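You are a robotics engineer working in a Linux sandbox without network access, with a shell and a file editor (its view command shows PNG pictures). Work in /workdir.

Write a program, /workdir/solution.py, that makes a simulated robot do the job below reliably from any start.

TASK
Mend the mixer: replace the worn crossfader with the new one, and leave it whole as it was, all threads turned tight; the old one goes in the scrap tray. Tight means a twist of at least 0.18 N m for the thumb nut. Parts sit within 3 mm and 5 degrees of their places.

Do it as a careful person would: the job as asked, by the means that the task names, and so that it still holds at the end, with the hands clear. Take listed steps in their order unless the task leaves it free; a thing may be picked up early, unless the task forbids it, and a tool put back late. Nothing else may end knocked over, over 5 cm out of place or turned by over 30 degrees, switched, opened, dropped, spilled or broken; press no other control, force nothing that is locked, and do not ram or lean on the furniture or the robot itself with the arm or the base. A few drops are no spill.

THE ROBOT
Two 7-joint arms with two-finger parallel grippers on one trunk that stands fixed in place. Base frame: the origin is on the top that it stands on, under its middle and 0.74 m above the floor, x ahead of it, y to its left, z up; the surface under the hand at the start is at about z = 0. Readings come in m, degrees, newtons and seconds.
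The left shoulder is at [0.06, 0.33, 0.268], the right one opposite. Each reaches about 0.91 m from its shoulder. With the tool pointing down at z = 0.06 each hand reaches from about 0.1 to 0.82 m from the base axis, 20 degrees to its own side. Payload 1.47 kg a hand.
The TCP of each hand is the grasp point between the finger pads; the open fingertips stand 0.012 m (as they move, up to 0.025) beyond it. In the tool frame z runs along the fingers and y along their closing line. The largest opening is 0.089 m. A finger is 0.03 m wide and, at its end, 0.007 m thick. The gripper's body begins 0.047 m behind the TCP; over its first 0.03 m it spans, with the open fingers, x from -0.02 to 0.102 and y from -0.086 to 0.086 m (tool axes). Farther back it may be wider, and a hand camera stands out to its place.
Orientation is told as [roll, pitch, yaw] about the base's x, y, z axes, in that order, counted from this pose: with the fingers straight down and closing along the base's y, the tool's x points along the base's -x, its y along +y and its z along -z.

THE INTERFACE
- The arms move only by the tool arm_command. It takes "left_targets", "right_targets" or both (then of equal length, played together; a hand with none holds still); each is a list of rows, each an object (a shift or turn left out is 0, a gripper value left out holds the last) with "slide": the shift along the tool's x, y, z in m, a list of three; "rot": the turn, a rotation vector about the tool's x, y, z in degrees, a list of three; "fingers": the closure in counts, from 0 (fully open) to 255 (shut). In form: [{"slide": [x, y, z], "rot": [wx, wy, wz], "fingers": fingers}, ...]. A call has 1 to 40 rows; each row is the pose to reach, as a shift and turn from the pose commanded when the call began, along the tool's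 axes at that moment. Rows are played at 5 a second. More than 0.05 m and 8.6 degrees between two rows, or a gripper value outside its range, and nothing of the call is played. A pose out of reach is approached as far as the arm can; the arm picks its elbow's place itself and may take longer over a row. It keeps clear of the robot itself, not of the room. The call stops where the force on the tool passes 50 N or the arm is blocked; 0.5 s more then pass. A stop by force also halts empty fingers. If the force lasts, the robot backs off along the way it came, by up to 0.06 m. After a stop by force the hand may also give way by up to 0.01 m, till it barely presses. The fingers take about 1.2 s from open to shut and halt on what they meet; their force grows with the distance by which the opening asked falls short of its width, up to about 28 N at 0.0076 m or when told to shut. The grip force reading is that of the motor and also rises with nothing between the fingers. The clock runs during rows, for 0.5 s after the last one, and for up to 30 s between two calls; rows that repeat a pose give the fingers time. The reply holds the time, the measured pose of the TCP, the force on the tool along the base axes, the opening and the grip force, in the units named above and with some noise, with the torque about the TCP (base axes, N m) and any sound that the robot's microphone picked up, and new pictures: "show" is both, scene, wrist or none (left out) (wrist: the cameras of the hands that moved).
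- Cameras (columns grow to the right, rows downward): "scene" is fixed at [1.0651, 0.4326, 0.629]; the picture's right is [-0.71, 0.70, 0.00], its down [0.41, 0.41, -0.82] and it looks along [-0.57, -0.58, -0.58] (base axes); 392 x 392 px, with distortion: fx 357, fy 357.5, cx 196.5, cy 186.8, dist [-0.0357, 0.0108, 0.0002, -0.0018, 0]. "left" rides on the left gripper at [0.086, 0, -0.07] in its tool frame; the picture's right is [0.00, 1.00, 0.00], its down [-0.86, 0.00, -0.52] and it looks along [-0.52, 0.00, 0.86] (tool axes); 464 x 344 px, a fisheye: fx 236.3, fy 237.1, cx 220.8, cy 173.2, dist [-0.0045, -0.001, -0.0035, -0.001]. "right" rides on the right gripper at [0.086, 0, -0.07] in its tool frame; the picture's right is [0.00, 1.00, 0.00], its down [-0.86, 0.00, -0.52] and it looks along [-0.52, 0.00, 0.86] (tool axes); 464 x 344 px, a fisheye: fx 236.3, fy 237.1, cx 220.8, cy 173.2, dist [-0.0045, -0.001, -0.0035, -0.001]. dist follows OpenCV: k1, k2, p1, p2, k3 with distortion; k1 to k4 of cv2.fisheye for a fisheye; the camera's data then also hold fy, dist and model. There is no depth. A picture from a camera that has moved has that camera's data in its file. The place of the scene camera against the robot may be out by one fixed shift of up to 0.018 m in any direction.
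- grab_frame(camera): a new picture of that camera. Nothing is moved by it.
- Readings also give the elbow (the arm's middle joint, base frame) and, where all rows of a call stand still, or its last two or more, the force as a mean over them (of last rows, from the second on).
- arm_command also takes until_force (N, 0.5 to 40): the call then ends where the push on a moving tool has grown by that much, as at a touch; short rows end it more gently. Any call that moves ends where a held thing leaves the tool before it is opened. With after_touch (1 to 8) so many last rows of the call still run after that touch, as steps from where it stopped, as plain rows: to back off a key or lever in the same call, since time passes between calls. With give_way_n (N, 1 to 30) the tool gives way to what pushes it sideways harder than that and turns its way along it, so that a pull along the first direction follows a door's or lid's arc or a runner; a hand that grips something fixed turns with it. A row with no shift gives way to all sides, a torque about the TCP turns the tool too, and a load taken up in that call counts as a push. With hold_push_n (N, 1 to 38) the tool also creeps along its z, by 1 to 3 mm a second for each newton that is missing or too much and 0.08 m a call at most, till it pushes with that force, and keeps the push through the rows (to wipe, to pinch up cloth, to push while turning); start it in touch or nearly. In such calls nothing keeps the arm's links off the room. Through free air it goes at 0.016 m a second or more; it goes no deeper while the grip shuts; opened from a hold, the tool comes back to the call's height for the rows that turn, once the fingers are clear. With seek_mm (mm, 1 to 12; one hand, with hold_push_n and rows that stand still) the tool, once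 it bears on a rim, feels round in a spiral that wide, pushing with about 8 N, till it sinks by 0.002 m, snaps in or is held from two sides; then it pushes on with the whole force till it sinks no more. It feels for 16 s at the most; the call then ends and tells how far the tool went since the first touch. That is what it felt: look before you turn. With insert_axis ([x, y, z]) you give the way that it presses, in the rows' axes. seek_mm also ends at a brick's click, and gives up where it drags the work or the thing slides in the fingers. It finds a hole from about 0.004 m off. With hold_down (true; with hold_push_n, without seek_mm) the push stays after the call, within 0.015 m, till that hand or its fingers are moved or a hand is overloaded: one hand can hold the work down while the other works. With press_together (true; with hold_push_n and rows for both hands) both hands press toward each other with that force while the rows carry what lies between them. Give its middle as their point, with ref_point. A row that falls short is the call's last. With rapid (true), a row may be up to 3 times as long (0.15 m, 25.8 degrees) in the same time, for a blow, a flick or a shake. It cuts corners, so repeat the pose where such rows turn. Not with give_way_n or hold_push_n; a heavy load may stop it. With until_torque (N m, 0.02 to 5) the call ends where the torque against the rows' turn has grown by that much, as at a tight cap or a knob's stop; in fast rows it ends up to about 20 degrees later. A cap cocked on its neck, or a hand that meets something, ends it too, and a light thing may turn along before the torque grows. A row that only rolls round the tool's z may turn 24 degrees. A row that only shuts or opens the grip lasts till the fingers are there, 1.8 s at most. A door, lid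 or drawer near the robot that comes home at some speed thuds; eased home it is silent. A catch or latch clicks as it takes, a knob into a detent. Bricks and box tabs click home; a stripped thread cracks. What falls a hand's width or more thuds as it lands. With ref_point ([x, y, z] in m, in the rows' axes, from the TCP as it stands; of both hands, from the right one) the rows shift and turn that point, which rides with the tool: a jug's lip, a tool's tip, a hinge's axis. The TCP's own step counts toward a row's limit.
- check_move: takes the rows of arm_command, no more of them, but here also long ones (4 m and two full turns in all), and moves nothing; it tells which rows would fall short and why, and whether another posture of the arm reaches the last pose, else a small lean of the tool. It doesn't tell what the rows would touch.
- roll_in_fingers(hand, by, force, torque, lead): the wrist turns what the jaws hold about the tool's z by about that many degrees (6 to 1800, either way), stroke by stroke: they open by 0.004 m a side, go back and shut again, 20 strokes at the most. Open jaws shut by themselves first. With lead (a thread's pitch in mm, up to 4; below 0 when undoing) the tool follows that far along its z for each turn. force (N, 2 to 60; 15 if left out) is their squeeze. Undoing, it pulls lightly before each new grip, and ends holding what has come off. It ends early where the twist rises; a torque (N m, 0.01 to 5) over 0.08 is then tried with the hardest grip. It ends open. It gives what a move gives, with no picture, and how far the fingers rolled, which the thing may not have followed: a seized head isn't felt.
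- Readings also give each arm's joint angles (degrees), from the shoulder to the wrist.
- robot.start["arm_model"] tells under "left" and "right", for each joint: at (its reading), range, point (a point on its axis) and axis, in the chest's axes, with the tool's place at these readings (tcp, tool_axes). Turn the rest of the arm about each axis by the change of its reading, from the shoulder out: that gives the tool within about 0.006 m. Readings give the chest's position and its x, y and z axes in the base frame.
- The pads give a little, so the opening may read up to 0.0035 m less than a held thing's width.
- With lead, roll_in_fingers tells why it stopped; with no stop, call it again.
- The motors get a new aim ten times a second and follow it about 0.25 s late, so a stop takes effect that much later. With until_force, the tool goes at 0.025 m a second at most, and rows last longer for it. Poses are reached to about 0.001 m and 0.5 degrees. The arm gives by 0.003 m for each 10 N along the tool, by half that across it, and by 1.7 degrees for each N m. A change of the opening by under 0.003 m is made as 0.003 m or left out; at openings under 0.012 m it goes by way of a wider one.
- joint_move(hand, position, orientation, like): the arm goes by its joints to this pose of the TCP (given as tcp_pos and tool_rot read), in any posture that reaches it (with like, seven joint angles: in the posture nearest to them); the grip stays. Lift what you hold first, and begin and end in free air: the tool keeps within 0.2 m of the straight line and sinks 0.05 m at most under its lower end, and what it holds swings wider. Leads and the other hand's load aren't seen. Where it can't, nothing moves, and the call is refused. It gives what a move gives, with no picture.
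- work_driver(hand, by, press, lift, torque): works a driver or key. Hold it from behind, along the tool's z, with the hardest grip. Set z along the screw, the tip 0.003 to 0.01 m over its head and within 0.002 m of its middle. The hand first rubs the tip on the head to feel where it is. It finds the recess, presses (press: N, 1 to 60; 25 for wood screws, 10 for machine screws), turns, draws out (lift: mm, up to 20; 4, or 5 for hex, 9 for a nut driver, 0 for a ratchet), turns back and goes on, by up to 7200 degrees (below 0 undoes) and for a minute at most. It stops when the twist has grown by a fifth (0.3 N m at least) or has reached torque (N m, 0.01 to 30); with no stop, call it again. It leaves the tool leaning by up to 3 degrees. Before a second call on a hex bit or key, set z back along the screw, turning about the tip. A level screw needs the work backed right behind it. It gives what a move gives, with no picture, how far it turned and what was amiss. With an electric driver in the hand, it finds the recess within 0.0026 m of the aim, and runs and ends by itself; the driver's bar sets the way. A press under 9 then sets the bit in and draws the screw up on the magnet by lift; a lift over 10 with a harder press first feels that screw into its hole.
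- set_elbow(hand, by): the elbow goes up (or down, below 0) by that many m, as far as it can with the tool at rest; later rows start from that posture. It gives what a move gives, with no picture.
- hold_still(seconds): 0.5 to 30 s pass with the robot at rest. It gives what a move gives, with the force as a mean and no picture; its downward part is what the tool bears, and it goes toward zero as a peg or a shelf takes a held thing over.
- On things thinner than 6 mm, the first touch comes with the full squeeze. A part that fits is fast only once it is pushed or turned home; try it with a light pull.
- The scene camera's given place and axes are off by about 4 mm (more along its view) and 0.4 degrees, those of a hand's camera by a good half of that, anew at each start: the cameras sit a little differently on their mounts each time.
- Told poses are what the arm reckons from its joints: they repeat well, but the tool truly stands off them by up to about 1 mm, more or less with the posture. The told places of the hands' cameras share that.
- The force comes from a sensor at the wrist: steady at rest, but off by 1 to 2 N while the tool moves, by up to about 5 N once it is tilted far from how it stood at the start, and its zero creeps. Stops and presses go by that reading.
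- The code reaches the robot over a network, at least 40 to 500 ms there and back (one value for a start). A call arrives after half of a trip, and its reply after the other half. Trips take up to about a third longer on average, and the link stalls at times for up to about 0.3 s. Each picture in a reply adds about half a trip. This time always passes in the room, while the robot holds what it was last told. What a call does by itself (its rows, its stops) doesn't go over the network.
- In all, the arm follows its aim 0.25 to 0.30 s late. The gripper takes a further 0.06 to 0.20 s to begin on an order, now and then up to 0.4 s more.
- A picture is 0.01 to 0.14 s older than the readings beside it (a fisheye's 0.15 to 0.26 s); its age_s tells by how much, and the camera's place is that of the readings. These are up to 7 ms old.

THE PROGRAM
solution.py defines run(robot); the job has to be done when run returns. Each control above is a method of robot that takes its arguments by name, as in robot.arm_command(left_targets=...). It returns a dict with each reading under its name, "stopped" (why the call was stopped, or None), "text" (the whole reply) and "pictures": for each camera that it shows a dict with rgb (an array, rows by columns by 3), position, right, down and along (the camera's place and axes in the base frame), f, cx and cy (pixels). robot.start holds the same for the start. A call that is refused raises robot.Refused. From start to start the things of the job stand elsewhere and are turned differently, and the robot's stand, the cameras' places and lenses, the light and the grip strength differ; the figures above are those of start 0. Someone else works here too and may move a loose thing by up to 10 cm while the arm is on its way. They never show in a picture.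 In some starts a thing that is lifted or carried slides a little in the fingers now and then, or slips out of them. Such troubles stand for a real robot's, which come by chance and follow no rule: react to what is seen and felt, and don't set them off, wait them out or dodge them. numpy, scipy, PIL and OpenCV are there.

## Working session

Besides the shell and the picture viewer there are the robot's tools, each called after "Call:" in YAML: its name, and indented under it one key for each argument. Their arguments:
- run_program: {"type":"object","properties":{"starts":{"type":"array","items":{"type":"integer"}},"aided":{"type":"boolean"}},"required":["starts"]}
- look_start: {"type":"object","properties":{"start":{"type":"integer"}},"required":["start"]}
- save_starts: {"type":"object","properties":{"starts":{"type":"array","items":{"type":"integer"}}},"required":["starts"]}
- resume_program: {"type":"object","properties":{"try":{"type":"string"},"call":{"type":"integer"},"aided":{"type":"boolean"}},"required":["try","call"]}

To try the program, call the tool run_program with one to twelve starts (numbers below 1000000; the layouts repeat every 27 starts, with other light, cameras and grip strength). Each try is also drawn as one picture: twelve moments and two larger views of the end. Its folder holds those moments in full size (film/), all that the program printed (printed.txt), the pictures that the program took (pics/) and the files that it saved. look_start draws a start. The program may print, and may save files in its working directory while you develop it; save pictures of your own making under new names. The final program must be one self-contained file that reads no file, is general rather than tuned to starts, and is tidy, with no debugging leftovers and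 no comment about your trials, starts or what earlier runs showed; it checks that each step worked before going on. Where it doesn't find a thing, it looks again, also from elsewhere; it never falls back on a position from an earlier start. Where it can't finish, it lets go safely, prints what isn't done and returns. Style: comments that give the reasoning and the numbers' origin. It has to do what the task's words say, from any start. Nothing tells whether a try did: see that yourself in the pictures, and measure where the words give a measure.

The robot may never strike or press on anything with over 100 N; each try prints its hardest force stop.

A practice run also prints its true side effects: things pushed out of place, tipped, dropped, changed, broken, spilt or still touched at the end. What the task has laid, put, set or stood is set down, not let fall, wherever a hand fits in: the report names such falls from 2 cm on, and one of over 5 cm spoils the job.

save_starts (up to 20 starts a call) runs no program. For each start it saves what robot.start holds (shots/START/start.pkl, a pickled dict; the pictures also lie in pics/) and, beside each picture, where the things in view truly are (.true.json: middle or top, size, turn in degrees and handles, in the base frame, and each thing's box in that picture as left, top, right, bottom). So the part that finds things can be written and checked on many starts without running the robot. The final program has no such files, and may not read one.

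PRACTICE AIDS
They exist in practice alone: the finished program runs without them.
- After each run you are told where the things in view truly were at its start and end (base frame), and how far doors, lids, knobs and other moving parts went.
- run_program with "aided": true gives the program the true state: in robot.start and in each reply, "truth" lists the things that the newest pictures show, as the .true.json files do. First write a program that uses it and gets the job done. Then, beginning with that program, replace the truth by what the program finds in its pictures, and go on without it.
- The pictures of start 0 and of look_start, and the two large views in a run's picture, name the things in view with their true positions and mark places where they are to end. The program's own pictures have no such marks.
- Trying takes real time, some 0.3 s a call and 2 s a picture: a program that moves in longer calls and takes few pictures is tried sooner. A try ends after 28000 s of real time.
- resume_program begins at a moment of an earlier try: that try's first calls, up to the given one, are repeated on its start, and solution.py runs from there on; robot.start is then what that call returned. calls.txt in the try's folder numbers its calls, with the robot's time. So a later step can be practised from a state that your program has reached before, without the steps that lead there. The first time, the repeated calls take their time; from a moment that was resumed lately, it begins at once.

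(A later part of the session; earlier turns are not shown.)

```bash
cd /workdir && cat dev/src/g_job.py | head -420
```

```text
# --------------------------------------------------------------------------- the job

TIGHT = 0.26  # the 0.18 asked for, with room for the sensor's noise and zero
BRACE = 25  # on the mixer's middle, this keeps it down against a pull of as much
PUSH = 30  # to click a part home; at about 35 N it would slide in the fingers


def sweep_yaws(start, end, step):
    """A row may roll far only if it does nothing else, so the yaws begin at the start."""
    return np.linspace(start, end, int(abs(end - start) / step) + 2)


class Job(Scene):

    def __init__(self, robot):
        super().__init__(robot)
        self.plate_place = None

    def holder(self, part):
        return next((arm for arm in self.arms.values() if arm.held is part), None)

    # ---- choosing

    def choices(self, part, T, usable=None, arms=None):
        """The hands and grips that can take the part at T, the easiest first."""
        obstacles, options = self.obstacles(part), []
        for arm, grip in product(arms or self.arms.values(), part.grips(T)):
            posture = Posture(arm.side, T @ grip.tool)
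            if posture.possible():
                options.append((posture.effort() + posture.stretch / 40, arm, grip))
        for _, arm, grip in sorted(options, key=lambda option: option[0]):
            if (self.workable(arm, grip, T, obstacles)
                    and (usable is None or usable(arm, grip))):
                yield arm, grip

    def first_workable(self, arm, grip, part, poses, lift=30):
        obstacles = self.obstacles(part)
        return next((T for T in poses if self.workable(arm, grip, T, obstacles, lift)), None)

    def seat_for(self, arm, grip, part):
        """The part's pose on the mixer that this grip can reach, or None."""
        if (part.seat @ grip.tool)[2, 2] > -0.8:
            return None
        return self.first_workable(arm, grip, part, [self.mixer @ part.seat @ turn(Z, a) for a in part.yaws])

    def tray_spot(self, arm, grip):
        """A pose of the worn fader in the tray that this grip can reach, or None."""
        poses = [self.tray @ self.worn.lying(x, y, TRAY_FLOOR, yaw, turn(X, lean))
                 for x, y in ((0, 0), (15, 0), (-15, 0), (0, 18), (0, -18))
                 for lean in (90, 270, 0, 15, -15) for yaw in (0, 180)]
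        return self.first_workable(arm, grip, self.worn, poses, lift=45)

    def stroke(self, arm, grip, nut):
        """The widest range of the nut's yaw that this grip can turn it through."""
        obstacles, seat = self.obstacles(nut), self.mixer @ nut.seat
        free = [self.workable(arm, grip, seat @ turn(Z, a), obstacles, lift=20) for a in range(0, 360, 10)]
        runs = [(next((n for n in range(36) if not free[(i + n) % 36]), 28), i) for i in range(36)]
        length, first = max(runs)
        return 10 * first, 10 * (first + min(length, 28) - 1)

    def nut_grip(self, nut):
        """The hand and tilt that turn a nut fastest. Only an upright tool can simply roll."""
        seat, options = self.mixer @ nut.seat, []
        for arm in self.arms.values():
            for tilt in (0, 8, 16, 24, 32):
                grip = nut.grip(np.eye(4), 0, tilt)
                low, high = self.stroke(arm, grip, nut)
                if high - low >= 60:  # a new grip takes some 4 s
                    seconds = 4 / (high - low) + 0.4 / (ROW_TURN if tilt else ROW_ROLL)
                    stretch = Posture(arm.side, seat @ turn(Z, (low + high) / 2) @ grip.tool).stretch
                    options.append((seconds + stretch / 1e5 + tilt / 2000, arm, grip))
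                    if high - low > 200:
                        break
        if not options:
            raise GiveUp('no hand can turn a thumb nut')
        return min(options, key=lambda option: option[0])[1:]

    def parking(self, arm, grip, part, T, accept=None):
        """A free place on the table, as near as may be, for a part that is held as at T."""
        xs, ys = np.arange(0, 900, 10), np.arange(-700, 700, 10)
        things, helper = self.things(part), self.other(arm)
        robot = STAND + helper.shape() if helper.pressing else STAND
        if part is not self.plate and self.plate.fitted and self.plate_place is not None:
            things += self.plate.shape.moved(self.plate_place)
        table = plan_view(self.overviews, ['table'], xs, ys, 0, self.things())['table'] > 0
        cells = np.array(list(product(xs, ys, [10])), float)
        # Room to the table's edge and to other things; the tall ones need more, for the hand.
        room = np.minimum.reduce([
            10 * cv2.distanceTransform(np.pad(table, 1).astype(np.uint8), cv2.DIST_L2, 5)[1:-1, 1:-1].ravel(),
            things.depth(cells), (things + robot).depth(cells + 60 * Z) - 25])
        need = 90 if part is self.plate else part.half[0] + 32
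        away = norm(cells[:, :2] - SHOULDER[arm.side][:2], axis=1)
        cost = norm(cells[:, :2] - T[:2, 3], axis=1) + 3 * np.maximum(away - 630, 0) - np.minimum(room - need, 20)
        order = [i for i in np.argsort(cost) if room[i] > need and 230 < away[i] < 690]
        rest = part.rest_of(T)
        yaw, obstacles = yaw_of(T @ inv(rest)), things + TABLE
        for i in order[:600:2]:
            for by in sorted(range(-180, 180, 15), key=abs):
                spot = part.lying(*cells[i, :2], 0, yaw + by, rest)
                if part is self.plate:
                    rim = np.rint((apply(spot, PLATE_EDGES[::4, :3])[:, :2] - (xs[0], ys[0])) / 10).astype(int)
                    if np.take(room, rim @ (len(ys), 1), mode='clip').min() < 15:
                        continue
                posture = Posture(arm.side, spot @ grip.tool)
                if (posture.possible(slack=-12) and posture.shape(grip.opening).gap(robot) > 20
                        and self.workable(arm, grip, spot, obstacles, lift=90)
                        and (accept is None or accept(spot))):
                    return spot
        return None

    def meeting(self, giver, grip, part, usable):
        """Where in the air the other hand can take a fader over: (its pose, the new grip), or None."""
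        taker, obstacles = self.other(giver), self.obstacles(part)
        held = gripper_shape(round(grip.opening)).moved(grip.tool)
        takes = [take for rest in part.rests for take in part.grips(rest)
                 if take.width in (18, 76) and take.width != grip.width
                 and min(gripper_shape(round(take.opening)).moved(backed(take.tool, back)).gap(held)
                         for back in (0, 30)) > 3]
        takes = sorted((take for take in takes if usable(taker, take)), key=lambda take: abs(take.tilt))[:3]
        for take, z in product(takes, (90, 130, 180, 240, 320)):
            options = []
            for yaw, roll in product(range(0, 360, 15), (45, -45, 32, -32, 58, -58)):
                axes = turn(Z, yaw) @ turn(X, roll)
                ways = [(axes @ g.tool)[:3, 2] for g in (grip, take)]
                # The hands point down and towards each other.
                if max(way[2] for way in ways) > -0.4 or ways[0][1] * SHOULDER[giver.side][1] > -60:
                    continue
                for x, y in product(range(250, 700, 70), range(-280, 281, 70)):
                    T = pose((x, y, z)) @ axes
                    pair = [Posture(giver.side, T @ grip.tool)]
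                    if pair[0].possible(slack=-12):
                        pair.append(Posture(taker.side, T @ take.tool))
                        if pair[1].possible(slack=-12):
                            options.append((sum(p.effort() for p in pair) + self.floor_at(T[:3, 3]), T))
            for _, T in sorted(options, key=lambda option: option[0]):
                sides = [[Posture(arm.side, backed(T @ g.tool, back)) for back in (0, 70)]
                         for arm, g in ((giver, grip), (taker, take))]
                if (all(p.possible() and p.shape(OPEN).gap(obstacles) > 18 for side in sides for p in side)
                        and all(a.shape(grip.opening).gap(b.shape(take.opening)) > (3 if k == 0 else 16)
                                for k, (a, b) in enumerate(product(*sides)))):
                    return T, take
        return None

    # ---- taking and putting

    def grasp(self, arm, grip, part, T=None):
        """Closes the fingers on a part that stands at T."""
        T = part.T if T is None else T
        goal = T @ grip.tool
        self.approach(arm, grip, part, T)
        if arm.move(goal, 5, until_force=6):
            raise Trouble(f'the fingers met something at the {part.name}')
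        arm.play([SHUT])
        if not -3.5 < arm.width - grip.width < 2.5:
            raise Trouble(f'the fingers did not close on the {part.name}')
        # The fingers centre it and set it straight; along them it lies where it was seen.
        missed = (inv(goal) @ arm.T)[:3, 3] * (1, 0, 1)
        return Grip(grip.tool @ pose(missed), grip.width, grip.tilt)

    def approach(self, arm, grip, part, T):
        goal = backed(T @ grip.tool, 34)
        if apart(arm.aim, goal) > 6:
            self.travel(arm, goal, grip.opening)
        if part.fitted:
            arm.settle(goal)

    def take(self, arm, grip, part):
        arm.held, arm.grip = part, grip
        part.fitted = part.settled = False

    def fetch(self, part, usable=None):
        """Picks up a loose part with a usable grip, first moving it to where there is one."""
        def choose():
            return (next(self.choices(part, part.T, usable), None), next(self.choices(part, part.T), None))

        for _ in range(8):
            arm, grip = next(filter(None, choose()), (self.nearest(part.T[:3, 3]), None))
            self.find(part, arm, grip and part.T @ grip.tool)
            good, some = choose()
            if not some:
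                raise Trouble(f'no hand can get at the {part.name}')
            if (good or some)[0] is not arm:
                continue
            grip = (good or some)[1]
            self.take(arm, self.grasp(self.use(arm), grip, part), part)
            arm.move(raised(arm.aim, 25), 10)
            if good:
                return arm
            self.park(arm, lambda T: next(self.choices(part, T, usable), None))
        raise Trouble(f'the {part.name} cannot be brought into a usable grip')

    def set_down(self, arm, T, height=25):
        part = arm.held
        self.travel(arm, raised(T @ arm.grip.tool, height))
        met = arm.lower(T @ arm.grip.tool, 10, 3.5)
        if met is None or met > 10:
            raise Trouble(f'the {part.name} does not come to rest where it should')
        part.T, part.settled = pose((part.T - T)[:3, 3] * (1, 1, 0)) @ T, True
        arm.let_go()

    def park(self, arm, accept=None):
        spot = self.parking(arm, arm.grip, arm.held, arm.held.T, accept)
        if spot is None:
            self.retire(self.other(arm))
            spot = self.parking(arm, arm.grip, arm.held, arm.held.T)
        if spot is None:
            raise GiveUp(f'there is no room for the {arm.held.name}')
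        self.set_down(arm, spot)

    def hand_over(self, giver, usable):
        part, taker = giver.held, self.other(giver)
        plan = self.meeting(giver, giver.grip, part, usable)
        if plan is None:
            self.park(giver)
            raise Trouble(f'the hands cannot meet with the {part.name}')
        T, take = plan
        self.use(giver)
        self.travel(giver, T @ giver.grip.tool)
        giver.settle(T @ giver.grip.tool)
        self.travel(taker, backed(T @ take.tool, 70), take.opening)
        grip = self.grasp(taker, take, part)
        giver.held = giver.grip = None
        self.take(taker, grip, part)
        giver.play([min(giver.width + 14, OPEN)])
        giver.move(backed(giver.aim, 70))
        taker.play([taker.aim])
        self.retire(giver)
        return taker

    def braces(self, helper, part):
        """Tool poses that press a shut hand on the mixer against a pull on the part, best first."""
        spots = [(x, y, PANEL) for x in (-85, -28, 0, 28, 85) for y in (25, 55, 85, 120)]
        if self.plate.fitted:
            spots += [(x, y, DECK) for x in (-85, 85) for y in (-55, -10)] + [(x, -120, DECK) for x in (-40, 40)]
        sides, options = [(100, X), (100, -X), (135, Y), (135, -Y)], []
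        for spot in spots:
            # The push that keeps a mixer of 20 N from tipping over any side under a pull of 25 N.
            push = max((25 * (d - part.seat[:3, 3] @ n) - 20 * d) / (d - spot @ n) for d, n in sides)
            point = apply(self.mixer, spot)
            facing = np.degrees(np.arctan2(*(SHOULDER[helper.side] - point)[1::-1]))
            for lean, side, roll in product((20, 35, 50, 65), range(-60, 61, 20), (0, 90, 270)):
                axes = turn(Z, facing + side) @ turn(Y, lean) @ turn(Z, roll) @ DOWN
                corner = Z * (np.abs(axes[2, :2]) @ (15, 7))  # the tips touch with a corner
                posture = Posture(helper.side, backed(pose(point + corner) @ axes, tip_length(0)))
                if push < 45 and posture.possible():
                    options.append((posture.effort() + 3 * push, posture.T))
        obstacles = self.obstacles()
        return [T for _, T in sorted(options, key=lambda option: option[0])
                if Posture(helper.side, raised(T, 5)).shape(0).gap(obstacles) > 4
                and Posture(helper.side, raised(T, 30)).possible(slack=7)]

    def plan_pull(self, part):
        """The hand and grip for a pull, and the other hand's brace: the mixer is too light for it."""
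        choices, braces = list(islice(self.choices(part, part.T), 16)), {}
        if not choices:
            raise GiveUp(f'no hand can get at the {part.name}')
        for arm, grip in choices if part is not self.plate else ():
            helper, goal = self.other(arm), part.T @ grip.tool
            busy = union(Posture(arm.side, T).shape(grip.opening)
                         for T in (goal, backed(goal, 34), raised(goal, 45)))
            if helper not in braces:
                braces[helper] = [(T, Posture(helper.side, T).shape(0)) for T in self.braces(helper, part)]
            clear = [T for T, body in braces[helper] if body.gap(busy) > 14]
            if clear:
                kept = [T for T in clear if helper.pressing and apart(T, helper.T) < 8]
                return arm, grip, (kept or clear)[0]
        return *choices[0], None

    def hold_down(self, helper, T):
        """Presses by position: the arm then acts as a spring and pushes back as hard as needed."""
        self.travel(helper, raised(T, 30), SHUT)
        helper.pressing = True
        met = helper.lower(T, 8, 4)
        if met is None or abs(met) > 7:
            raise Trouble('the mixer is not under the helping hand')
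        free = helper.force[2]
        for _ in range(7):  # it gives 1.3 to 3.3 N a millimetre, by how far it is stretched
            missing = BRACE - (helper.force[2] - free)
            if missing > 0:
                helper.move(raised(helper.aim, -min(missing / 3.3 + 1.5, 7)), 3)

    # ---- taking apart

    def pull_off(self, part):
        """Draws a cap, the plate or the worn fader straight up from its seat."""
        arm, grip, brace = self.plan_pull(part)
        helper = self.other(arm)
        if brace is None or not helper.pressing or apart(brace, helper.T) > 8:
            self.retire(helper)
            self.locate_mixer(arm, part.T @ grip.tool)
            arm, grip, brace = self.plan_pull(part)
            helper = self.other(arm)
        for _ in range(2):  # where one hand bars the other's way, they come in the other order
            if brace is not None and not helper.pressing:
                self.hold_down(helper, brace)
            self.approach(self.use(arm), grip, part, part.T)
        if brace is not None and not helper.pressing:
            raise Trouble("the hands are in each other's way")
        if not self.mixer_in_sight(arm):
            raise Trouble('the mixer is not where it was')
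        self.take(arm, self.grasp(arm, grip, part), part)
        start, free = arm.T, arm.force[2]
        for pulled in range(15, 61, 15):  # the arm stretches like a spring until the part pops out
            arm.play(line(arm.aim, raised(arm.aim, 15), 3), give_way_n=2)
            if free - arm.force[2] < 5:
                arm.aim = arm.T
                arm.move(raised(start, 42), 10)
                return arm
            if free - arm.force[2] > 32:
                break
        arm.move(raised(arm.aim, -pulled), 4)
        part.fitted = True
        arm.let_go()
        raise Trouble(f'the {part.name} does not come off')

    def turn_nut(self, arm, grip, nut, start, end, slowly=False, **options):
        """Turns the nut from one yaw towards another along its thread; gives the yaw reached."""
        yaws = sweep_yaws(start, end, ROW_TURN if slowly or grip.tilt else ROW_ROLL)
        if arm.play([nut.tool_at(grip, yaw, yaw - start) for yaw in yaws], **options):
            middle = (start + end) / 2
            end = middle + yaw_of(inv(nut.T @ turn(Z, middle)) @ arm.T @ inv(grip.tool))
        nut.undone += end - start
        return end

    def regrip(self, arm, grip, nut, start, end):
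        yaws = sweep_yaws(start, end, ROW_TURN if grip.tilt else ROW_ROLL)
        stopped = arm.play([grip.opening] + [nut.tool_at(grip, yaw) for yaw in yaws] + [SHUT])
        if stopped or abs(arm.width - grip.width) > 3:
            raise Trouble('the nut is no longer between the fingers')

    def grasp_nut(self, nut, undoing):
        """Takes hold of a nut on its stud at one end of the stroke; gives hand, grip and stroke."""
        arm, grip = self.nut_grip(nut)
        self.retire(self.other(arm))
        self.locate_mixer(arm, nut.tool_at(grip, self.stroke(arm, grip, nut)[0 if undoing else 1]))
        low, high = self.stroke(arm, grip, nut)
        self.grasp(arm, grip, nut, nut.tool_at(grip, low if undoing else high) @ inv(grip.tool))
        return arm, grip, low, high

    def unscrew(self, nut):
        arm, grip, low, high = self.grasp_nut(nut, undoing=True)
        while nut.undone < 2 * nut.thread:
            yaw = self.turn_nut(arm, grip, nut, low, high)
            if nut.undone > nut.thread - 100 and not arm.tug():
                if not arm.move(raised(nut.tool_at(grip, yaw), 14), 3, until_force=6):
                    self.take(arm, grip, nut)
                    arm.move(raised(arm.aim, 18), 10)
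                    return arm
            self.regrip(arm, grip, nut, yaw, low)
        raise GiveUp('a thumb nut does not come off')

    def free(self, part):
        """Gets a part into a hand from wherever it is."""
        if part.fitted:
            return self.unscrew(part) if part in self.nuts else self.pull_off(part)
        return self.holder(part) or self.fetch(part)

    def put_aside(self, part):
        if self.plate_place is None:  # the largest part chooses first
            arm, grip = next(self.choices(self.plate, self.plate.T), (None, None))
            self.plate_place = arm and self.parking(arm, grip, self.plate, self.plate.T)
            if self.plate_place is None:
                raise GiveUp('the plate cannot be reached, or there is no room for it')
        self.park(self.free(part))

    def scrap(self, worn):
        def usable(arm, grip):
            return self.tray_spot(arm, grip) is not None

        if self.holder(worn):  # it would not go as it was held
            self.park(self.holder(worn))
        arm = self.free(worn)
        if self.other(arm).pressing:
            self.retire(self.other(arm))
        if not usable(arm, arm.grip):
            arm = self.hand_over(arm, usable)
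        self.locate_tray(arm)
        spot = self.tray_spot(arm, arm.grip)
        if spot is None:
            raise Trouble('the tray is out of reach')
        self.set_down(arm, spot, 45)

    # ---- putting together

    def offer(self, arm, seat_of):
        """Brings the held part over its seat and lowers it until it touches; gives its goal."""
        part = arm.held
        for looked in (False, True):
            self.travel(arm, raised(seat_of() @ arm.grip.tool, part.entry + 14))
            if part is self.plate or looked or self.mixer_in_sight(arm):
                break
            self.locate_mixer(arm)
        if part is self.plate:
            self.check_hold(arm)
        goal = seat_of() @ arm.grip.tool
        arm.settle(raised(goal, part.entry + 5))
        arm.lower(goal, 3, 5 if part is self.plate else 3.5)
        return goal

    def push_on(self, part):
        """Fits a cap, the new fader or the plate."""
        def usable(arm, grip):
            return self.seat_for(arm, grip, part) is not None

        def passable(arm, grip):
            return usable(arm, grip) or (grip.width == 76 and self.meeting(arm, grip, part, usable))

        def seat():
            T = self.seat_for(arm, arm.grip, part)
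            if T is None:
                raise Trouble(f'the seat of the {part.name} is out of reach')
            return T

        if self.holder(part):  # it would not go on as it was held
            self.park(self.holder(part))
        if part is self.plate:  # once in the hand, it hides the mixer
            self.locate_mixer(self.nearest(self.mixer[:3, 3]))
        arm = self.fetch(part, passable if part is self.new else usable)
```

```bash
cd /workdir && cat dev/src/g_job.py | tail -n +421
```

```text
        if not usable(arm, arm.grip):
            arm = self.hand_over(arm, usable)
        goal = self.offer(arm, seat)
        home = False
        for attempt in range(3):
            if part is self.plate:
                home = arm.T[2, 3] - goal[2, 3] < 2
            if not home:
                arm.press(10 if part is self.plate else PUSH, **({'give_way_n': 2} if attempt == 1 else {'seek_mm': 4}))
                home = 'snap' in arm.heard or 'click' in arm.heard
        if not home:
            raise Trouble(f'the {part.name} does not go home')
        arm.let_go()
        part.fitted = True
        self.set_mixer(self.mixer)

    def start_nut(self, nut):
        """Sets a nut on its stud; gives hand, grip and stroke, the nut held at the stroke's end."""
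        arm, best = self.nut_grip(nut)
        self.fetch(nut, lambda a, grip: a is arm and grip.tilt == best.tilt and grip.tool[2, 2] < -0.8)
        grip, (low, high) = arm.grip, self.stroke(arm, arm.grip, nut)
        goal = raised(self.offer(arm, lambda: self.mixer @ nut.seat @ turn(Z, high)), nut.thread * nut.climb)
        if arm.T[2, 3] - goal[2, 3] > 1.4:  # it stands on the stud's tip, 2.7 mm above the thread
            arm.press(5, seek_mm=4)
        if abs(arm.T[2, 3] - goal[2, 3]) > 2:
            raise Trouble('the nut does not drop onto its stud')
        # The stud has centred the nut, so its axis is now known by touch.
        nut.T = pose((arm.T - goal)[:3, 3] - 0.3 * Z) @ self.mixer @ nut.seat
        nut.fitted, nut.undone, arm.held, arm.grip = True, nut.thread, None, None
        return arm, grip, low, high

    def screw_on(self, nut):
        def twist():  # about the stud, which a tilted tool's TCP lies beside
            return (arm.torque + np.cross(arm.T[:3, 3] - nut.T[:3, 3], arm.force) / 1000)[2]

        if self.holder(nut):  # it would not go on as it was held
            self.park(self.holder(nut))
        arm, grip, low, high = self.grasp_nut(nut, undoing=False) if nut.fitted else self.start_nut(nut)
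        yaw, zero, snug = high, twist(), False
        while twist() - zero < TIGHT:
            if nut.undone < -nut.thread / 2:  # the thread has not caught
                nut.fitted = False
                raise Trouble('the nut does not tighten')
            if yaw - low < 10:
                self.regrip(arm, grip, nut, yaw, high)
                yaw, zero = high, twist()
            if snug:  # the twist now grows by 0.012 N m a degree
                yaw = self.turn_nut(arm, grip, nut, yaw, yaw - 4)
            else:
                slowly = nut.undone - (yaw - low) < 200
                yaw = self.turn_nut(arm, grip, nut, yaw, low, slowly, until_torque=0.1)
            snug = twist() - zero > 0.06
        arm.let_go()
        if nut.undone > nut.thread / 3:
            self.put_aside(nut)
            raise Trouble('the nut jammed high on its thread')
        nut.undone = 0
        self.set_mixer(self.mixer)

    # ---- the whole

    def recover(self):
        """Brings both hands into free air after trouble."""
        for arm in self.arms.values():
            part = arm.held
            if part and arm.width < arm.grip.width - 5:
                place = part.T[:3, 3]
                part.T = part.lying(*place[:2], self.floor_at(place), yaw_of(part.T), part.rest_of(part.T))
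                arm.held = None
            if arm.pressing:
                self.retire(arm)
            elif arm.held:
                arm.move(raised(arm.aim, 30), 8)
            elif arm.T[2, 3] < 300:
                arm.let_go()

    def attempt(self, step, *arguments):
        for tries_left in reversed(range(5)):
            try:
                return step(*arguments)
            except (Trouble, self.robot.Refused) as trouble:
                if not tries_left:
                    raise GiveUp(trouble)
                print('Trying again:', trouble)
                try:
                    self.recover()
                except Trouble:
                    self.recover()

    def steps(self):
        return ([(f'take off a {part.name}', self.put_aside, part) for part in (*self.caps, *self.nuts)]
                + [('take off the plate', self.put_aside, self.plate),
                   ('put the worn crossfader in the tray', self.scrap, self.worn),
                   ('fit the new crossfader', self.push_on, self.new),
                   ('put the plate back', self.push_on, self.plate)]
                + [('tighten a thumb nut', self.screw_on, nut) for nut in self.nuts]
                + [(f'put a {cap.name} back', self.push_on, cap) for cap in self.caps[::-1]])

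    def finish(self):
        """Sets down whatever is still held and draws both hands back."""
        for arm in self.arms.values():
            try:
                if arm.held:
                    self.recover()
                if arm.held:
                    self.park(arm)
                self.retire(arm)
            except (Trouble, GiveUp, self.robot.Refused) as trouble:
                print(f'The {arm.side} hand is not clear:', trouble)


def run(robot):
    job = Job(robot)
    steps = job.steps()
    try:
        job.attempt(job.survey)
        while steps:
            job.attempt(*steps[0][1:])
            steps.pop(0)
        print('The crossfader is replaced.')
    except GiveUp as reason:
        print(f'Stopped: {reason}. Not done:', '; '.join(name for name, *_ in steps))
    job.finish()
```

```bash
cd /workdir && cat dev/src/f_scene.py
```

```text
# ------------------------------------------------------- knowing the scene, moving in it

class Scene:
    """Where everything is, how to look at it, and how to get a hand there."""

    def __init__(self, robot):
        self.robot = robot
        self.arms = {side: Arm(robot, side) for side in SHOULDER}
        self.tints = {name: table_tint(p['rgb']) for name, p in robot.start['pictures'].items()}
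        self.caps = [Cap('crossfader cap', 'red', at(*SOCKET, 86.5, 90))]
        self.caps += [Cap('channel fader cap', 'black', at(x, y, 86.5)) for x, y in CHANNELS]
        self.nuts = [Nut('thumb nut', 'brass', at(x, y, DECK + 7.5)) for x, y in STUDS]
        self.plate = Plate('fader plate', 'shade', PLATE_SEAT)
        self.worn = Fader('worn crossfader', 'brown', at(*SOCKET, BOARD + 11))
        self.new = Fader('new crossfader', 'blue', self.worn.seat)
        self.new.fitted = False
        self.parts = [*self.caps, *self.nuts, self.plate, self.worn, self.new]
        self.mixer = self.tray = self.block = self.leaflet = None
        self.overviews = []

    def other(self, arm):
        return self.arms['right' if arm.side == 'left' else 'left']

    def set_mixer(self, T):
        self.mixer = T
        for part in self.parts:
            if part.fitted:
                part.T = T @ part.seat

    def things(self, *without):
        """What stands about, less the given parts and those in a hand."""
        without += tuple(arm.held for arm in self.arms.values())
        fixed = ((MIXER, self.mixer), (TRAY, self.tray), (BLOCK, self.block), (LEAFLET, self.leaflet))
        loose = [(part.shape, part.T) for part in self.parts if part not in without]
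        return union(shape.moved(T) for shape, T in (*fixed, *loose) if T is not None)

    def obstacles(self, *without):
        return self.things(*without) + STAND + TABLE

    # ---- moving

    def workable(self, arm, grip, T, obstacles, lift=30):
        """Can the hand come along its fingers to a part at T, close on it, and lift it?"""
        T = T @ grip.tool
        return (arm.reaches(T) and arm.reaches(raised(T, lift), slack=7)
                and all(arm.posture(backed(T, back)).shape(width).gap(obstacles) > 0.5
                        for back, width in ((0, grip.opening), (0, grip.width), (25, grip.opening))))

    def route(self, arm, goal):
        """Rows that take a hand to the goal and keep clear of everything, or None."""
        obstacles, start = self.obstacles() + self.other(arm).shape(), arm.aim
        load = arm.held.shape.moved(inv(arm.grip.tool)) if arm.held else Shape()

        def room(T):
            posture = Posture(arm.side, T)
            if not 200 < posture.stretch < REACH + 10:
                return -99
            return (posture.shape(arm.width) + load.moved(T)).gap(obstacles)

        def spin(T):
            told = Posture(arm.side, T).spin
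            return told + 360 * round((arm.last_joint - told) / 360) if T is start else told

        def leg(A, B, step):
            return line(A, B, step, spin(A) - spin(B)) if np.abs(A - B).max() > 0.01 else []

        def way(stops):  # the arm lags, so each corner is held for a row
            legs = [leg(A, B, 28 if arm.held else 42) for A, B in zip(stops, stops[1:])]
            return [T for poses in legs for T in poses + poses[-1:]][:-1]

        def clear(*stops):
            poses = [T for A, B in zip(stops, stops[1:]) for T in leg(A, B, 7)]
            while poses:
                gap = room(poses[-1])  # near its ends a way cannot have more room than they have
                if gap < min([12] + [there - 3 for end, there in ends if apart(poses[-1], end) < 45]):
                    return False
                del poses[-int(np.clip(gap / 7, 1, 5)):]
            return True

        def over(T, level):  # drawn in towards the shoulder where it would be out of reach
            T = raised(T, level - T[2, 3])
            inward = unit((SHOULDER[arm.side] - T[:3, 3]) * (1, 1, 0))
            return pose(inward * 1.3 * max(Posture(arm.side, T).stretch - REACH - 5, 0)) @ T

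        ends = [(T, room(T)) for T in (start, goal)]
        if ends[1][1] < 0:
            return None
        for extra in (0, 20, 45, 80, 130, 190, 260):  # best is up, across and down
            level = max(start[2, 3], goal[2, 3]) + extra
            stops = start, over(start, level), over(goal, level), goal
            if clear(*stops):
                return way(stops)
        # Else branches grow from both ends, backwards and upwards, until two can be joined.
        chance, trees = np.random.default_rng(0), ([[start]], [[goal]])
        for k in range(400):
            tree = trees[k % 2]
            branch = tree[int(len(tree) * chance.random() ** 2)]
            T = (pose(chance.normal((0, 0, 30), 50)) @ backed(branch[-1], chance.uniform(0, 120))
                 @ turn(chance.normal(0, 8, 3)))
            if Posture(arm.side, T).possible(slack=7) and clear(branch[-1], T):
                tree.append(branch + [T])
                for other in trees[1 - k % 2][:1] + trees[1 - k % 2][-4:]:
                    head, tail = (other, tree[-1]) if k % 2 else (tree[-1], other)
                    if clear(head[-1], tail[-1]):
                        return way(head + tail[::-1])
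        return None

    def travel(self, arm, goal, opening=None):
        """Takes a hand to a pose, with the fingers at the narrower of their two openings."""
        if opening is not None and opening < arm.width - 3:
            arm.play([opening])
        path = self.route(arm, goal)
        if path is None and not self.other(arm).held and self.retire(self.other(arm)):
            path = self.route(arm, goal)
        if path is None:
            raise Trouble(f'no free way for the {arm.side} hand')
        stopped = arm.play(path)
        if stopped or norm(rotvec(inv(goal) @ arm.T)) > 6:
            if norm(arm.force) < 4:  # it keeps clear of the robot's own body by rules of its own
                arm.unreachable.append(goal)
            raise Trouble(f'the {arm.side} hand did not get where it was sent')
        if apart(arm.T, goal) > 3:
            arm.move(goal)
        arm.lift_elbow()
        if opening is not None and opening > arm.width + 3:
            arm.play([opening])

    def retire(self, arm, first=True):
        """Takes a hand high up to its own side; tells whether it had to move."""
        sign = np.sign(SHOULDER[arm.side][1])
        rest = pose((340, sign * 500, 380)) @ tool_axes(180)
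        if arm.pressing:
            arm.pressing = False
            arm.move(raised(arm.T, 25), 8)
        if apart(arm.T, rest) < 10:
            return False
        path = self.route(arm, rest)
        if path is None and first and self.retire(self.other(arm), False):
            path = self.route(arm, rest)
        if path is None or arm.play(path):
            raise Trouble(f'the {arm.side} hand cannot draw back')
        arm.lift_elbow()
        return True

    def use(self, arm):
        """Gives one hand the table to itself."""
        if not (self.other(arm).pressing or self.other(arm).held):
            self.retire(self.other(arm))
        if arm.pressing:
            self.retire(arm)
        return arm

    # ---- looking

    def view(self, camera, picture=None):
        picture = picture or self.robot.grab_frame(camera=camera)['pictures'][camera]
        mount = self.arms[camera].mount if camera in self.arms else np.eye(4)
        return View(picture, mount, self.tints[camera], union(a.shape() for a in self.arms.values()))

    def look(self, arm, point, distance, like=None, slant=0):
        """Takes a picture of a point, the tool turned as much like `like` as it can.

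        Shiny faces glare when seen from straight above; slant keeps the camera off that line.
        """
        like = arm.aim if like is None else like
        width = arm.width if arm.held or arm.width > 30 else 36  # shut fingers hide the middle
        obstacles, options = self.obstacles(), []
        for axes in [pose(axes=like[:3, :3])] + [
                tool_axes(yaw, tilt) for yaw in range(0, 360, 15) for tilt in (0, 15, 30, 45)]:
            sights = [(abs(down - 24) + abs(side) / 2, turn((side, -down, 0))[:3, 2])
                      for down in (8, 16, 24, 32) for side in (0, 22, -22)]
            sights = sorted((sight for sight in sights if slant <= angle(apply(axes, sight[1]), -Z) < 40),
                            key=lambda sight: sight[0])
            for (cost, sight), more in product(sights[:3], (0, 40, 90)):
                T = pose(point - apply(axes, CAMERA + (distance + more) * sight)) @ axes
                options.append((cost + norm(rotvec(inv(like) @ T)) + more, T))
        options = [(cost + arm.posture(T).effort() / 3, T) for cost, T in options if arm.reaches(T)]
        for _, T in sorted(options, key=lambda option: option[0]):
            if arm.posture(T).shape(width).gap(obstacles) > 20:
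                self.travel(arm, T, None if arm.held else width)
                return self.view(arm.side)
        raise Trouble(f'the {arm.side} hand cannot get a view')

    def nearest(self, point):
        return min(self.arms.values(), key=lambda arm: norm(point[:2] - SHOULDER[arm.side][:2]))

    def overview(self, x=430, y=380):
        """Pictures of the whole table: from each hand, high over its side, and the fixed camera."""
        views = []
        for arm in self.arms.values():
            sign = np.sign(SHOULDER[arm.side][1])
            if not arm.held:
                self.travel(arm, pose((x, sign * y, 380)) @ tool_axes(180 - sign * 10, 22), OPEN)
                views.append(self.view(arm.side))
        return views + [self.view('scene')]

    def survey(self):
        """Finds all that stands on the table, to a centimetre or so."""
        views = [self.view(name, picture) for name, picture in self.robot.start['pictures'].items()]
        for arm in self.arms.values():  # nothing on the table is taller than the leaflet
            arm.move(raised(arm.aim, max(380 - arm.aim[2, 3], 0)), 40)
            arm.lift_elbow()
        for x, y in ((430, 380), (300, 220), (520, 150)):
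            views += self.overview(x, y)
            self.overviews = views
            if self.find_things(views):
                first = self.nearest(apply(self.mixer, (*SOCKET, 0)))
                self.calibrate(first)
                return self.calibrate(self.other(first))
        raise GiveUp('the mixer, the tray and the new crossfader were not all to be seen')

    def find_things(self, views):
        def best(pattern, step, yaws, least):
            score, T = sweep(views, pattern, (450, 0), 600, step, yaws, things=known, count=1)[0]
            return T if score > least else None

        known = Shape()
        self.leaflet = best(LEAFLET_PATTERN, 10, np.arange(0, 360, 4), 0)
        mixer = best(CLOSED_PATTERN, 8, np.arange(0, 360, 5), 0.7)
        if mixer is None:
            return False
        self.set_mixer(mixer)
        known = MIXER.moved(mixer) + LEAFLET.moved(self.leaflet)
        self.tray = best(TRAY_PATTERN, 6, np.arange(0, 180, 6), 0.8)
        self.block = best(BLOCK_PATTERN, 6, np.arange(0, 180, 10), 0.8)
        new = best(self.new.pattern(), 6, np.arange(0, 180, 15), 0.5)
        if new is not None:
            self.new.T = self.new.lying(*new[:3, 3], yaw_of(new), self.new.rests[0])
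        return self.tray is not None and new is not None

    def fit_mixer(self, views, T, **options):
        outline = (lambda view, T: CLOSED_EDGES) if self.plate.fitted else open_edges
        on_it = MIXER + union(part.shape.moved(part.seat) for part in self.parts if part.fitted)
        return fit(views, outline, T, things=on_it.moved, **options)

    def find_mixer(self, views, radius, **options):
        """Searches about the mixer's last place; gives its pose and the camera's correction."""
        pattern = CLOSED_PATTERN if self.plate.fitted else OPEN_PATTERN
        yaws = yaw_of(self.mixer) + np.arange(-radius, radius + 1, 6) / 3
        for _, T in sweep(views, pattern, self.mixer[:3, 3], radius, 4, yaws, count=2):
            T, share, count, mount = self.fit_mixer(views, T, radii=(12, 8, 6, 4, 2.5, 2, 2), **options)
            if share > 0.5 and count > 40:
                return T, mount
        return None, None

    def calibrate(self, arm):
        """Learns how the camera sits on this hand, from the mixer seen from several sides."""
        middle = apply(self.mixer, (0, -45, DECK))
        facing = 180 + np.degrees(np.arctan2(*(middle - SHOULDER[arm.side])[1::-1]))
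        views = [self.look(self.use(arm), middle, 215, tool_axes(facing + yaw))
                 for yaw in (75, 0, -75)]
        T, mount = self.find_mixer(views, 120, mount=True)
        if T is None:
            raise Trouble('the mixer is not to be made out')
        if self.other(arm).calibrated and apart(T, self.mixer) < 6:
            # The nearer hand has had the better look; both are to agree on the mixer's place.
            T, _, _, mount = self.fit_mixer(views, self.mixer, mount=True, spread=(0.1, 0.1, 0, 0, 0, 0.1))
        arm.mount, arm.calibrated = arm.mount @ mount, True
        self.set_mixer(T)
        self.overviews += views

    def mixer_in_sight(self, arm):
        """Fits the mixer to what the hand sees from where it is; tells whether that worked."""
        T, share, count, _ = self.fit_mixer([self.view(arm.side)], self.mixer,
                                            spread=(2, 2, 0, 0, 0, 0.7), radii=(6, 4, 2.5, 2))
        if share > 0.5 and count > 25:
            self.set_mixer(T)
            return True
        return False

    def locate_mixer(self, arm, like=None):
        for distance in (200, 300):
            view = self.look(self.use(arm), apply(self.mixer, (0, -55, DECK)), distance, like)
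            T, share, count, _ = self.fit_mixer([view], self.mixer)
            if share < 0.5 or count < 50:
                T, _ = self.find_mixer([view], 130)
            if T is not None:
                return self.set_mixer(T)
        raise Trouble('the mixer is not to be made out')

    def locate_tray(self, arm):
        for distance in (250, 380):
            view = self.look(arm, self.tray[:3, 3], distance)
            score, T = sweep([view], TRAY_PATTERN, self.tray[:3, 3], 140, 3, np.arange(0, 180, 4),
                             things=MIXER.moved(self.mixer), count=1)[0]
            if score > 0.3:
                self.tray = T
            if score > 0.65:
                return
        raise Trouble('the scrap tray is not to be made out')

    def floor_at(self, point):
        """The height of what a loose part would lie on there."""
        def within(T, length, width):
            return T is not None and np.all(np.abs(apply(inv(T), point)[:2]) < (length / 2, width / 2))

        if within(self.mixer, 200, 270):
            return DECK if self.plate.fitted or apply(inv(self.mixer), point)[1] > 11 else BOARD
        return TRAY_FLOOR if within(self.tray, 150, 110) else 14 if within(self.block, 100, 50) else 0

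    def candidates(self, part, views, centre, radius):
        """Where the views show something of the part's colour and size, best first."""
        others = [p.T for p in self.parts if p is not part and p.T is not None and p.colour == part.colour]
        if part.colour == 'brass':
            others += [self.mixer @ nut.seat for nut in self.nuts if not self.plate.fitted]
        yaws = np.arange(0, 360 if part is self.plate else 180, 8) if part.half[0] > 20 else [0]
        found = []
        for floor in {0, DECK, DECK if self.plate.fitted else BOARD}:
            hiding = LEAFLET.moved(self.leaflet) + (Shape() if floor else MIXER.moved(self.mixer))
            for score, T in sweep(views, part.pattern(), centre, radius, max(2, radius / 100), yaws,
                                  floor, hiding, count=5):
                level = self.floor_at(T[:3, 3])
                if (score > 0.35 and abs(level - floor) < 15
                        and all(norm((T - other)[:2, 3]) > 14 for other in others)):
                    found.append((score, raised(T, level - floor)))
        return [T for _, T in sorted(found, key=lambda item: -item[0])]

    def recognise(self, part, views, starts):
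        """Fits the part from each starting pose; gives the best as (score, pose)."""
        things, results = self.things(part), [(0, None)]
        for start in starts:
            T, share, count, _ = fit(views, part.outline, start, part.colour, (6, 6, 0, 0, 0, 25),
                                     lambda T: things, (6, 4, 2.5, 2.5), within=1.4)
            marks = [part.marks(view, T) for view in views]
            if count > 12:  # where it was left is a little likelier than anywhere else
                results.append((share + max(marks, key=abs) + 0.08 * (start is part.T), T))
        return max(results, key=lambda result: result[0])

    def find(self, part, arm, like=None):
        """Looks closely where the part was last; if it is not there, farther and farther about."""
        def search(place, slant):
            views = [self.look(self.use(arm), place, part.distance, like, slant)]
            score, T = self.recognise(part, views, [part.T] * part.settled)
            if score < part.sure:
                yaws = (0, 180) if part.half[0] > 20 else (0, 45, 90, 135)
                starts = [part.lying(*T[:3, 3], yaw_of(T) + yaw, rest)
                          for T in self.candidates(part, views, place, 60)[:2]
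                          for rest in part.rests for yaw in yaws] + [part.T] * part.settled
                score, T = self.recognise(part, views, starts)
                if 0.4 < score < part.sure:  # one view may not tell which way round it lies
                    views.append(self.look(arm, T[:3, 3], part.distance, turn(Z, aside()) @ arm.aim, slant))
                    score, T = self.recognise(part, views, starts)
            if score > 0.55:
                part.T, part.settled = T, True
            return score > 0.55

        def aside():
            return 100 if arm.posture(arm.aim).spin > 0 else -100

        last = part.T[:3, 3]
        if search(last, 21):
            return
        for wide in (False, True):
            views = self.overview() if wide else [self.look(arm, last, 330, like, 21)]
            for T in self.candidates(part, views, (450, 0) if wide else last, 600 if wide else 200)[:3]:
                arm = self.nearest(T[:3, 3])
                if search(T[:3, 3] + 10 * Z, 21 if wide else 28):
                    return
        raise Trouble(f'the {part.name} is not to be found')

    def check_hold(self, arm):
        """Sees whether the plate has slid in the fingers: along them, across, or by turning."""
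        part, view = arm.held, self.view(arm.side)
        view.T = inv(arm.T) @ view.T
        view.screen = gripper_shape(round(arm.width))
        T, share, count, _ = fit([view], part.outline, inv(arm.grip.tool), part.colour, (3, 0.5, 3, 0.3, 4, 0.5))
        if share > 0.6 and count > 20:
            arm.grip.tool = inv(T)
            part.T = arm.T @ T
```

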